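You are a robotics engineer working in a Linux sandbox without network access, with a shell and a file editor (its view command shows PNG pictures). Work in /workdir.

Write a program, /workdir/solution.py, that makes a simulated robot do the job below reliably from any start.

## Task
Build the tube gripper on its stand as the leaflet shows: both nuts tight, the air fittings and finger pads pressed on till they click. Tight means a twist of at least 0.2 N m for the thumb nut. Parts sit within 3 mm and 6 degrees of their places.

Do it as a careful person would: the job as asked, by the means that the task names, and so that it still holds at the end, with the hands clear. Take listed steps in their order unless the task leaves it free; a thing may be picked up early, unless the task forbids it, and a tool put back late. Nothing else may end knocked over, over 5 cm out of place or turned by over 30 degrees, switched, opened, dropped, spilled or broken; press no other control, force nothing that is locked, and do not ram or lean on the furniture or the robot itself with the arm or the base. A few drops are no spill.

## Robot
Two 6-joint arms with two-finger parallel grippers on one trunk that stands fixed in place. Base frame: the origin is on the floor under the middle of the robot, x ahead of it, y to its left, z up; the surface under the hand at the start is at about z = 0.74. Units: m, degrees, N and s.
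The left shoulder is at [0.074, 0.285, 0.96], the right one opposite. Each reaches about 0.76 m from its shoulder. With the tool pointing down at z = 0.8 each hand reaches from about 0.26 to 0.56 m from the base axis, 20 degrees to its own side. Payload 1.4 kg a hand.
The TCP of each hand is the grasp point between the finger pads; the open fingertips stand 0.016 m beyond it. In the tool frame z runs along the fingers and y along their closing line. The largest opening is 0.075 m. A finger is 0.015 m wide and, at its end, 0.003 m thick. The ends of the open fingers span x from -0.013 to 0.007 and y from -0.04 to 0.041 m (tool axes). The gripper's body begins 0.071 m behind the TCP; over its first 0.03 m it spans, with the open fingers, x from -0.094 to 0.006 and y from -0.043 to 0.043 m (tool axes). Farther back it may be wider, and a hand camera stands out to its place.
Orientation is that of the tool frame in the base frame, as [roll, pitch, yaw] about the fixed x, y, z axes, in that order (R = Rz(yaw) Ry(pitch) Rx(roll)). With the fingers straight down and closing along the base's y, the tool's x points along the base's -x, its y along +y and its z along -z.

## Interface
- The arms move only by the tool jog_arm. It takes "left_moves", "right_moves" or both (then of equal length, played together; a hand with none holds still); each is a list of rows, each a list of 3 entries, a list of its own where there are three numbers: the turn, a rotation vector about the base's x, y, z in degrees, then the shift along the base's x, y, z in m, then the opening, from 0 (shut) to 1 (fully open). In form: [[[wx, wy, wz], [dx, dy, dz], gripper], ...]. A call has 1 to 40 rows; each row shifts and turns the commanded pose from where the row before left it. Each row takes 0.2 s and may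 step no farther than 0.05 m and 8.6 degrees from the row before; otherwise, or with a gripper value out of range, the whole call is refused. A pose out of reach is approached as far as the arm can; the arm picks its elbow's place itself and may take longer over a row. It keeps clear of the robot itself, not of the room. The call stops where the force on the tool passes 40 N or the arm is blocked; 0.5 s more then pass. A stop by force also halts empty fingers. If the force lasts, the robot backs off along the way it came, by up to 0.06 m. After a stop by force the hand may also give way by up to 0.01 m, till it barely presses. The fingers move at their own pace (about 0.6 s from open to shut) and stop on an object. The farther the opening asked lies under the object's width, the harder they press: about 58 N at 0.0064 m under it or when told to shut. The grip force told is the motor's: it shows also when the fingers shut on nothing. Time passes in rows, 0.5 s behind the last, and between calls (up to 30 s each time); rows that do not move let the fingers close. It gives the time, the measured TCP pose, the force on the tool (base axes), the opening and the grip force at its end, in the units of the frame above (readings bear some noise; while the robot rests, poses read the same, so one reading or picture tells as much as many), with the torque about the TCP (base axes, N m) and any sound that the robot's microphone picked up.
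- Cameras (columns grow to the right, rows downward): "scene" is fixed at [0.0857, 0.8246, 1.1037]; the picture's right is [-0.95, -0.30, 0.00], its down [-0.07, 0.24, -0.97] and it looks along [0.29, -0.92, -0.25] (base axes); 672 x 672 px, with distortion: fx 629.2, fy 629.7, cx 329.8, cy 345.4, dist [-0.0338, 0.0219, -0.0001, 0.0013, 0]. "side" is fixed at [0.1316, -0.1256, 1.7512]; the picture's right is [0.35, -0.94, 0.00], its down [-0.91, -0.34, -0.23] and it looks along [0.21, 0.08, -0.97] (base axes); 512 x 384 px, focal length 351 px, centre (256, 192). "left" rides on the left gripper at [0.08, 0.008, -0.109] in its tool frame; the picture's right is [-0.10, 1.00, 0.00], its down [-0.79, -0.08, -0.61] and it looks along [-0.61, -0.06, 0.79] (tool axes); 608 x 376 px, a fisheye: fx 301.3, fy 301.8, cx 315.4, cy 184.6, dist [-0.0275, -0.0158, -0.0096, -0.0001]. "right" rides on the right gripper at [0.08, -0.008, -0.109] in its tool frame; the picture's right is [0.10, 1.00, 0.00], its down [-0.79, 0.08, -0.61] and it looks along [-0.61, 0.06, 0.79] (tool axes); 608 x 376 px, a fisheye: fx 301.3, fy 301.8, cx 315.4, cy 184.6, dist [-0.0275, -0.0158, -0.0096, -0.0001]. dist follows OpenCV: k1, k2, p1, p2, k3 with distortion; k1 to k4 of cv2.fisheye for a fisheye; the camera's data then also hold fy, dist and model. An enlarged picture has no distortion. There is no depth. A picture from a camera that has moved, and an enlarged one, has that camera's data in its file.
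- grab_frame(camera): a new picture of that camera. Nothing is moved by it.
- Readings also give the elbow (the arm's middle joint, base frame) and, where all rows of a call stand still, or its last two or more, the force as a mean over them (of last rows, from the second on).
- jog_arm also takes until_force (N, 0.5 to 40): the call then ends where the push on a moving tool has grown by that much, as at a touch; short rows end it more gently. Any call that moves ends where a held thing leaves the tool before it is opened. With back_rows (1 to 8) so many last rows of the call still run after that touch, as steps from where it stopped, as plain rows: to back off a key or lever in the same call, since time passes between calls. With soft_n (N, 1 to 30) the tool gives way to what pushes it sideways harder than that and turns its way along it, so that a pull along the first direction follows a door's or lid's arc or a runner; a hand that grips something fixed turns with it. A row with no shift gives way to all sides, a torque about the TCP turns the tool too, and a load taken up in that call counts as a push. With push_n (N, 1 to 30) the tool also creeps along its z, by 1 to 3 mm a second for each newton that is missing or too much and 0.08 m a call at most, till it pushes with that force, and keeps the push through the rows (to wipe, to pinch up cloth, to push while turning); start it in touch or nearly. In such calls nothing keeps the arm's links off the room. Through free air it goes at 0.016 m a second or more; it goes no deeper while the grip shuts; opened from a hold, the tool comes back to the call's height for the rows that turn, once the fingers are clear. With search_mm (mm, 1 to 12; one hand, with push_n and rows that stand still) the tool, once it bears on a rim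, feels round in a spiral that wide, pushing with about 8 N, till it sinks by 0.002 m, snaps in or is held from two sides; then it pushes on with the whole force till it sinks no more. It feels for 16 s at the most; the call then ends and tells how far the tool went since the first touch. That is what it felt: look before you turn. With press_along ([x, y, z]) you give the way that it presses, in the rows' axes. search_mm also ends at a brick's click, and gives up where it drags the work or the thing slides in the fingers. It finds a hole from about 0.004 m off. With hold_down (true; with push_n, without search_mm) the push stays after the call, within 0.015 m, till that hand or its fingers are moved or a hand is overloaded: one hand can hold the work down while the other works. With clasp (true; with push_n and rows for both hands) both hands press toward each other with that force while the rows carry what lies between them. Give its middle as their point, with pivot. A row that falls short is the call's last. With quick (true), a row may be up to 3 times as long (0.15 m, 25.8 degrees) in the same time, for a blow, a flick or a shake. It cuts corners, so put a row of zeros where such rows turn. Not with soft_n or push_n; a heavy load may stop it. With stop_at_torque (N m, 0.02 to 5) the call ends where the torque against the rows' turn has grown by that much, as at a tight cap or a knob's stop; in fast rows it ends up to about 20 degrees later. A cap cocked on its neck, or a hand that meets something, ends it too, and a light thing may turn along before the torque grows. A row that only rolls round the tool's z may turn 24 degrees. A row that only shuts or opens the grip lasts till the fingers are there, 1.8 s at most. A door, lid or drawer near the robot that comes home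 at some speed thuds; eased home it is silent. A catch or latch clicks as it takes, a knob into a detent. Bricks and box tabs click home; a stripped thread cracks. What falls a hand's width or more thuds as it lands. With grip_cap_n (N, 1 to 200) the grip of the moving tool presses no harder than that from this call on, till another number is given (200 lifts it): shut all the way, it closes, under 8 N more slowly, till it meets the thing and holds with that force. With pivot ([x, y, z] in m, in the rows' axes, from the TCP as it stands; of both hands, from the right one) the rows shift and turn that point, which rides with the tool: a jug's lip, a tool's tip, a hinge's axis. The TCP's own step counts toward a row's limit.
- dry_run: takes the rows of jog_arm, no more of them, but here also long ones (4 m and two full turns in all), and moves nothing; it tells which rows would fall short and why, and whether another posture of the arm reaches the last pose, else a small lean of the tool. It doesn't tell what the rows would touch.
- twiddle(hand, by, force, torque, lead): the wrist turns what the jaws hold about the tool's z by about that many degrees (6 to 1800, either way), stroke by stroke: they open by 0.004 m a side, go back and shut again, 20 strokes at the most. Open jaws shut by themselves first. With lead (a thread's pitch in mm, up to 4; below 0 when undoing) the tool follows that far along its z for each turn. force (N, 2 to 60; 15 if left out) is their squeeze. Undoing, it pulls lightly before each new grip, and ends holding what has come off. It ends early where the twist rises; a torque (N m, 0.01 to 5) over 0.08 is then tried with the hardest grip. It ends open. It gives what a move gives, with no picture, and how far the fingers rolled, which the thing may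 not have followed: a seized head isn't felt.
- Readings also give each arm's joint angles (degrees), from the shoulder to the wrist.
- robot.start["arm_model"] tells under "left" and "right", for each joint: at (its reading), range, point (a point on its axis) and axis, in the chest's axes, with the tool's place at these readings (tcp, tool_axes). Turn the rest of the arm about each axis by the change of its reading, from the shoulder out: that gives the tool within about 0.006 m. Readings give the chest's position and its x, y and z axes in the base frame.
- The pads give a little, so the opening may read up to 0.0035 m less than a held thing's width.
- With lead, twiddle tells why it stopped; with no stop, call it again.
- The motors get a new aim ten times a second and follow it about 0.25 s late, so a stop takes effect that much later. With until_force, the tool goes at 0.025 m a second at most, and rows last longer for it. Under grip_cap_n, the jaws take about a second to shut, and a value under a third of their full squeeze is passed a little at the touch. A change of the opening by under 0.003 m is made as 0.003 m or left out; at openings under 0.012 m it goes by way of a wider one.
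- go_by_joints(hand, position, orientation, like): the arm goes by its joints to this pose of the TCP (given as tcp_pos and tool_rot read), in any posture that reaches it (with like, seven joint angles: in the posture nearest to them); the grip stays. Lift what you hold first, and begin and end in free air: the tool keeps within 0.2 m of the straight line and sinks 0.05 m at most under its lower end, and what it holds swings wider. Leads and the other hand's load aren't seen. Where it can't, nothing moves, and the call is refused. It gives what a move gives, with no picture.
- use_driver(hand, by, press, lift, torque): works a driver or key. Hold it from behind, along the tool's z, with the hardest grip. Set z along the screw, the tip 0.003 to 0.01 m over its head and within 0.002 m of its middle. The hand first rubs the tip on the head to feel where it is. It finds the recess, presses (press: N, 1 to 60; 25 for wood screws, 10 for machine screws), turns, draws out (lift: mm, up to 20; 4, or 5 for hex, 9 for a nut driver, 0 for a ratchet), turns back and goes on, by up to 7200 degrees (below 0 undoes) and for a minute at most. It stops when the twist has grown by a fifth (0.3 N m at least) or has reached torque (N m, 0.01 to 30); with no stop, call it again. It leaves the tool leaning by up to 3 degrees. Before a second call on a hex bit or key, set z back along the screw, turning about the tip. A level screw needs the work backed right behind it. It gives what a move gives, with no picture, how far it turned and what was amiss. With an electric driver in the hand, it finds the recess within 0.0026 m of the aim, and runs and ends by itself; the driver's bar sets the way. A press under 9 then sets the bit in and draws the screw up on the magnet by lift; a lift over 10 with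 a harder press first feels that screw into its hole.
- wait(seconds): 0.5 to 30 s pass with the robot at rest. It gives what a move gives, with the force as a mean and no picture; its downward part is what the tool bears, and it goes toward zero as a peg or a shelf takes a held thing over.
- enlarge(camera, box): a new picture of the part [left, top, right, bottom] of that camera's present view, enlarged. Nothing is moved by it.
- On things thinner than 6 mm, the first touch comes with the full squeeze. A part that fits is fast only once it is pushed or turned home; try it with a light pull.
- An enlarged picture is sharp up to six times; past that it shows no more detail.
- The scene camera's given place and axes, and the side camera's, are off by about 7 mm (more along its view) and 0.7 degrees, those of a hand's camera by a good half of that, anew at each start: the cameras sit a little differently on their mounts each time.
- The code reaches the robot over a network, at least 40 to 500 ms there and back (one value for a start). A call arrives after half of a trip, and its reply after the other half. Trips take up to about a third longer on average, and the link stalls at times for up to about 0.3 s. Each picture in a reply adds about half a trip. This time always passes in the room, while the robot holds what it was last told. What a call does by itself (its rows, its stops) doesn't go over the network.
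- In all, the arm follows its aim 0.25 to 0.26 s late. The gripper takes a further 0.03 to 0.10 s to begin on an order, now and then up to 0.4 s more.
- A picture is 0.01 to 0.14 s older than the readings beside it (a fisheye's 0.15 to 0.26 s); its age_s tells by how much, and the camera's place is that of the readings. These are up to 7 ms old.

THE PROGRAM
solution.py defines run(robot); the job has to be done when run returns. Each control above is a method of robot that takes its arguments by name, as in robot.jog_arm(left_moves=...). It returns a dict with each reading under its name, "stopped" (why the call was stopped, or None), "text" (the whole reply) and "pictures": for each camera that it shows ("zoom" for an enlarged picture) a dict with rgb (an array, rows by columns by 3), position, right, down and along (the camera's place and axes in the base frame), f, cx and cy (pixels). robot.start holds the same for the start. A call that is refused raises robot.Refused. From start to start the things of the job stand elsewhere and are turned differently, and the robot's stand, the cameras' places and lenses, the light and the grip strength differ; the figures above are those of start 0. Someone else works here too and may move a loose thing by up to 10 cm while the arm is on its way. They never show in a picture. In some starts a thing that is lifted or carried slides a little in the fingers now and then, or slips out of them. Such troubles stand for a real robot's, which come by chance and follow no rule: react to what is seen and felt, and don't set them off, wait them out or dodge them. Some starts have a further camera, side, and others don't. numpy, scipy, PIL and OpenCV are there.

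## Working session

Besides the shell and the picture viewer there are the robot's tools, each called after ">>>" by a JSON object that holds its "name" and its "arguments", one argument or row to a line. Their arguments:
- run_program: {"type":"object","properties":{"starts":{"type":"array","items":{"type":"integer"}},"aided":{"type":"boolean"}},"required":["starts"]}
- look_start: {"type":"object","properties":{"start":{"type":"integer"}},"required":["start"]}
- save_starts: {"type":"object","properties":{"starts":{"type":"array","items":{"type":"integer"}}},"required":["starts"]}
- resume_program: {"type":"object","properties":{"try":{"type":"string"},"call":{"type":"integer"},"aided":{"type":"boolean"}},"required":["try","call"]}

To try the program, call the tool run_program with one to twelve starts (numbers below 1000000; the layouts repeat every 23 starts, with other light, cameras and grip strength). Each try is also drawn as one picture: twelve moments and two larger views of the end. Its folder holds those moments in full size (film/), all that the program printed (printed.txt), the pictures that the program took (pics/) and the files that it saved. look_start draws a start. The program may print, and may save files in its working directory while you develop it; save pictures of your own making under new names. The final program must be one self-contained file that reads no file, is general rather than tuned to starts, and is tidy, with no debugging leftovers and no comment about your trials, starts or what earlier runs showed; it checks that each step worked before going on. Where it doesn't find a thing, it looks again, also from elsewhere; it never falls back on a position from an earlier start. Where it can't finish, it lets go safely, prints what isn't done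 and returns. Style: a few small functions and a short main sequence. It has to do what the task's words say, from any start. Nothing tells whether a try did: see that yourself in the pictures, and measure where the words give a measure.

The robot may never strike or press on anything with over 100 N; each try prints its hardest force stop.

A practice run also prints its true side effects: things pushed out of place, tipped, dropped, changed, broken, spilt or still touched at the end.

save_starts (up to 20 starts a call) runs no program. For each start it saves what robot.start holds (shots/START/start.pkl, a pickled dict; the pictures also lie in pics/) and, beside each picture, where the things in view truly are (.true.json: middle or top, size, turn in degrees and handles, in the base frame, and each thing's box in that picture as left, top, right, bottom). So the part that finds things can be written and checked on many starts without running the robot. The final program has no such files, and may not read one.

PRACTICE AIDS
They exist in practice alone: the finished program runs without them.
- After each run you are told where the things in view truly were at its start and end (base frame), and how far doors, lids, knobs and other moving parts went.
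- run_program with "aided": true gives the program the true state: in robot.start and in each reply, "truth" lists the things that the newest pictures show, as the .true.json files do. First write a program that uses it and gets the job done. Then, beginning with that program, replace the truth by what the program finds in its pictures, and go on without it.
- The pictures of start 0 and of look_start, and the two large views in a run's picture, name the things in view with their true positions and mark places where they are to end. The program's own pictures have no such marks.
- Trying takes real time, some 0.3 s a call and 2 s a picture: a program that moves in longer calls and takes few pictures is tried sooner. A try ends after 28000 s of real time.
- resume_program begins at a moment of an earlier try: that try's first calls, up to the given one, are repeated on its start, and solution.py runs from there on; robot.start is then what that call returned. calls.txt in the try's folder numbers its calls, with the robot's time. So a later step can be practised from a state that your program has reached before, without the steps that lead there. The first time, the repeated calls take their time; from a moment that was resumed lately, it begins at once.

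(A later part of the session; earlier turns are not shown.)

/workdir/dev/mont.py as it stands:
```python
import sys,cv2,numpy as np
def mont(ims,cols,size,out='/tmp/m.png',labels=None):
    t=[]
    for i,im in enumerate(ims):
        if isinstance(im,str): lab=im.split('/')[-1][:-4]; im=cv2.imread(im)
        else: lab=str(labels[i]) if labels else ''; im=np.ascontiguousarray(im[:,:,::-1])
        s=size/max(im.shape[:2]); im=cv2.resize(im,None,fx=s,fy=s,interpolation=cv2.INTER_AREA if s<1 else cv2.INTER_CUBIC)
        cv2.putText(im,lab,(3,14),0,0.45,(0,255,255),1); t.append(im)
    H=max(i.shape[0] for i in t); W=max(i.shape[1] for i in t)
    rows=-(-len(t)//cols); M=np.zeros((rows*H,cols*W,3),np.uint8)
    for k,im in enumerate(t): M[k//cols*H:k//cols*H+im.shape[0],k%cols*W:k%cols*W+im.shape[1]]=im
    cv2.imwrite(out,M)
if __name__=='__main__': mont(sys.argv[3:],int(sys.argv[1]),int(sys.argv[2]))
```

View /tmp/m.png

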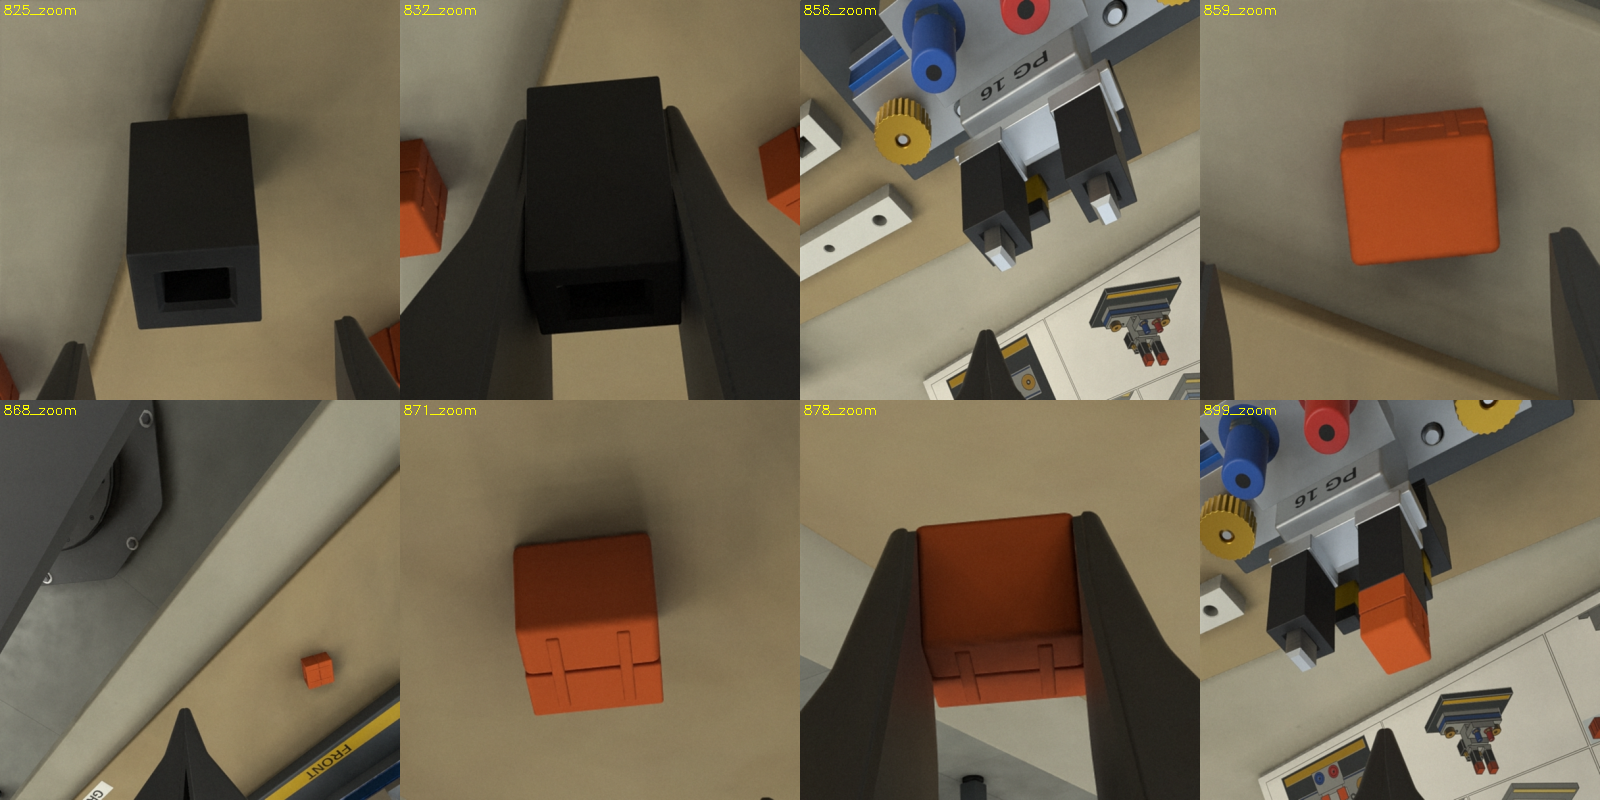

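```bash
cd /workdir; cmp solution.py runs/045_start111/solution.py && echo "same file as tried"; sed -n 1,22p solution.py; grep -n "#" solution.py | grep -v "# ----" | cut -c1-150; grep -n "print(" solution.py | cut -c1-130
rm -f /tmp/m.png; python dev/mont.py 4 380 $(for s in 101 102 103 104 105 106 107 108 109 110 111; do ls runs/045_start$s/pics/*_zoom.png | sort -t/ -k4 -n | tail -1; done)
```

```text
same file as tried
"""Builds the tube gripper on its stand. Lengths are in mm, angles in degrees, forces in N."""
import collections
import contextlib
import copy
import functools
import itertools
import operator

import cv2
import numpy as np
from numpy.linalg import inv, norm, solve
from scipy.spatial import ConvexHull
from scipy.spatial.transform import Rotation

X, Y, Z = np.eye(3)
TABLE, BOARD, TALLEST = 740, 750, 870
by_first, by_merit = operator.itemgetter(0), operator.attrgetter("merit")


class Trouble(Exception):
    """A step that did not work out."""

271:# Each part's origin is the middle of its underside as it is fitted; the stand's lies on its block between the studs.
300:# The leaflet's steps: the part, its seat on the stand, the height above it at which it meets its hole or post, the
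301:# height to which it slides under a light push, and that push.
517:# The colour that gives a part away and the size of that patch, the edge support that a true match reaches, the
518:# ways it may rest (a tilt, and the range of headings that differ), how often it repeats round z, and its weight.
1273:# Where a part may be gripped: the part's axis along which the fingers close, the width there, the point, and a cost.
1293:TOUCHES = ((0, 8, 0), (0, 12, 0.5), (3.5, 13, 1.5), (-4, 13, 1.5))  # x and z on the finger's face, and a cost
1294:ROOMS = ((16, 6, 0), (11, 2, 2), (5, 2, 6), (4, 0, 9))  # opening beyond the width, margin round the hand, and a cost
1336:    cost += abs(poses[n, 2, 2]) * {"dowel": 2, "sensor": 3}.get(kind, 0)  # on end they topple easily
1476:    end_on = 0.75 * ramp(abs(sight @ thing.T[:3, 2]), 0.85, 0.94)  # then the picture tells little of the distance
1631:# Offsets at which to feel for a hole: along the camera's line of sight, where pictures tell least, and across it.
1659:        self.slack = 0  # how much higher than thought the rim was felt
1700:        if norm(drift) > 5.5:  # it has slid off to one side
1729:    spare = 4 * (step.kind == "pad")  # the fingertips must stay well above the finger under a pad
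1930:        costs += 6 * (rear[0] > 10)  # trailing feet that stand off the board catch on its edge
1611:        print(f"Trying again: {trouble}")
2036:        print("The gripper is built.")
2038:        print(f"Stopped: {trouble}. Not fitted: " + ", ".join(step.kind for step in STEPS[bench.done:]))
```

View /tmp/m.png

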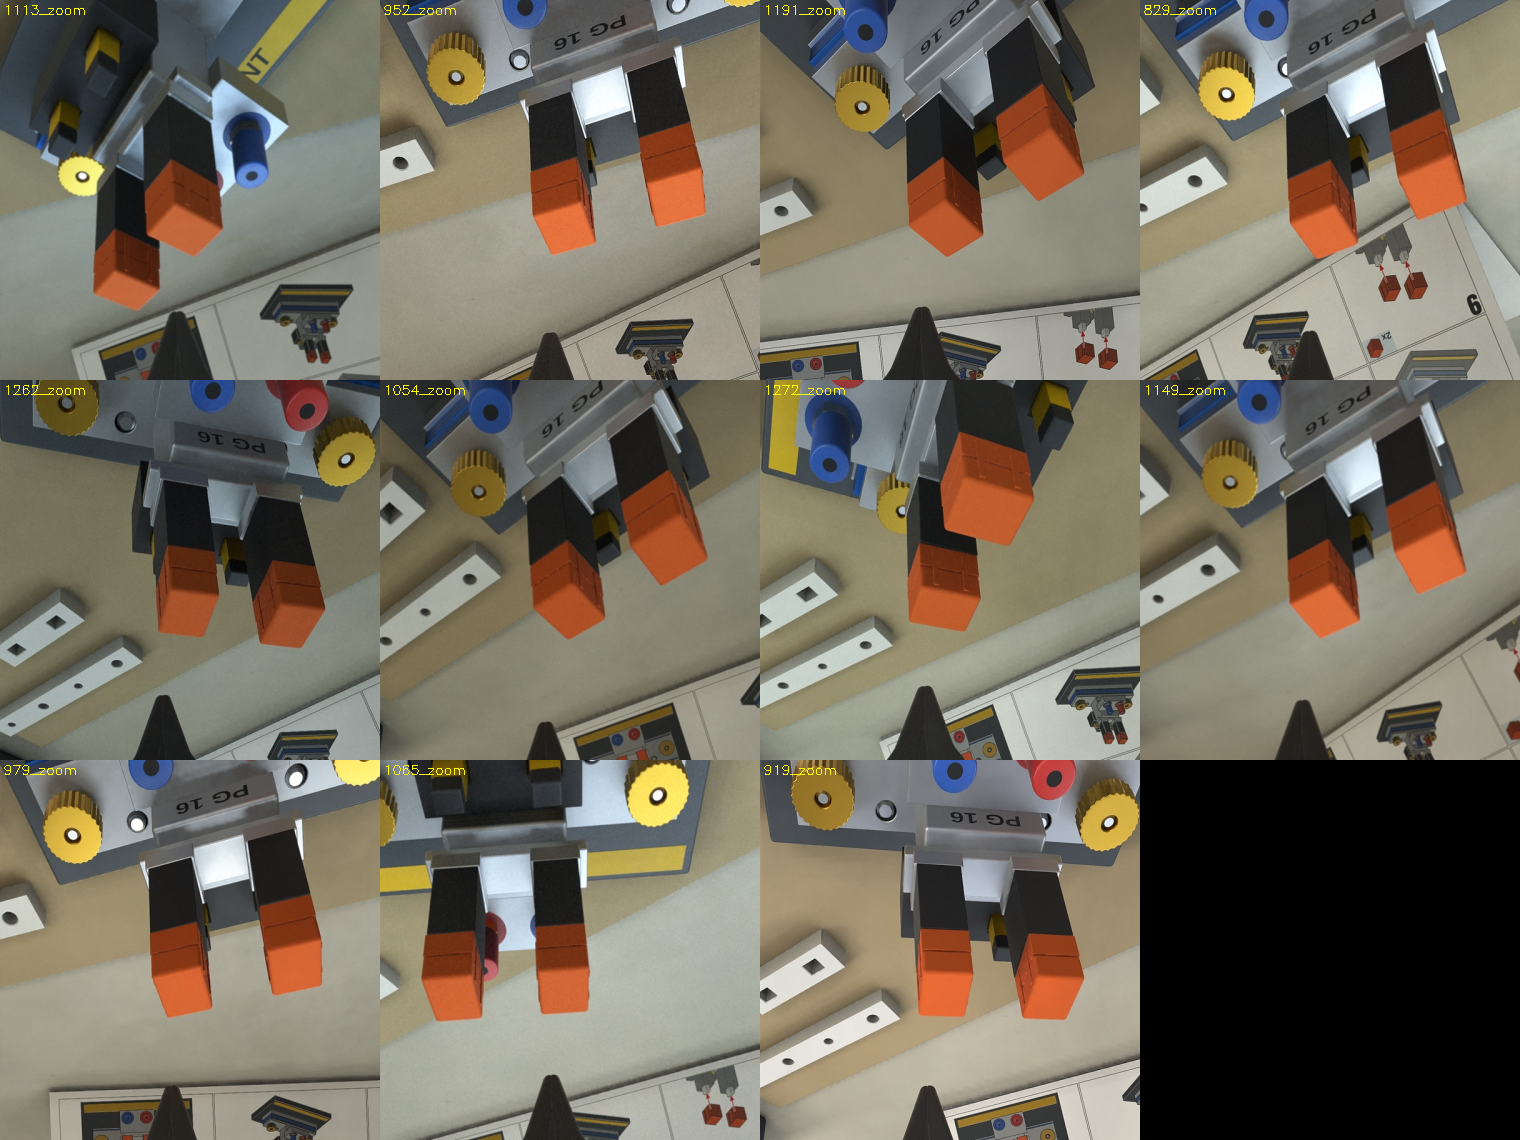

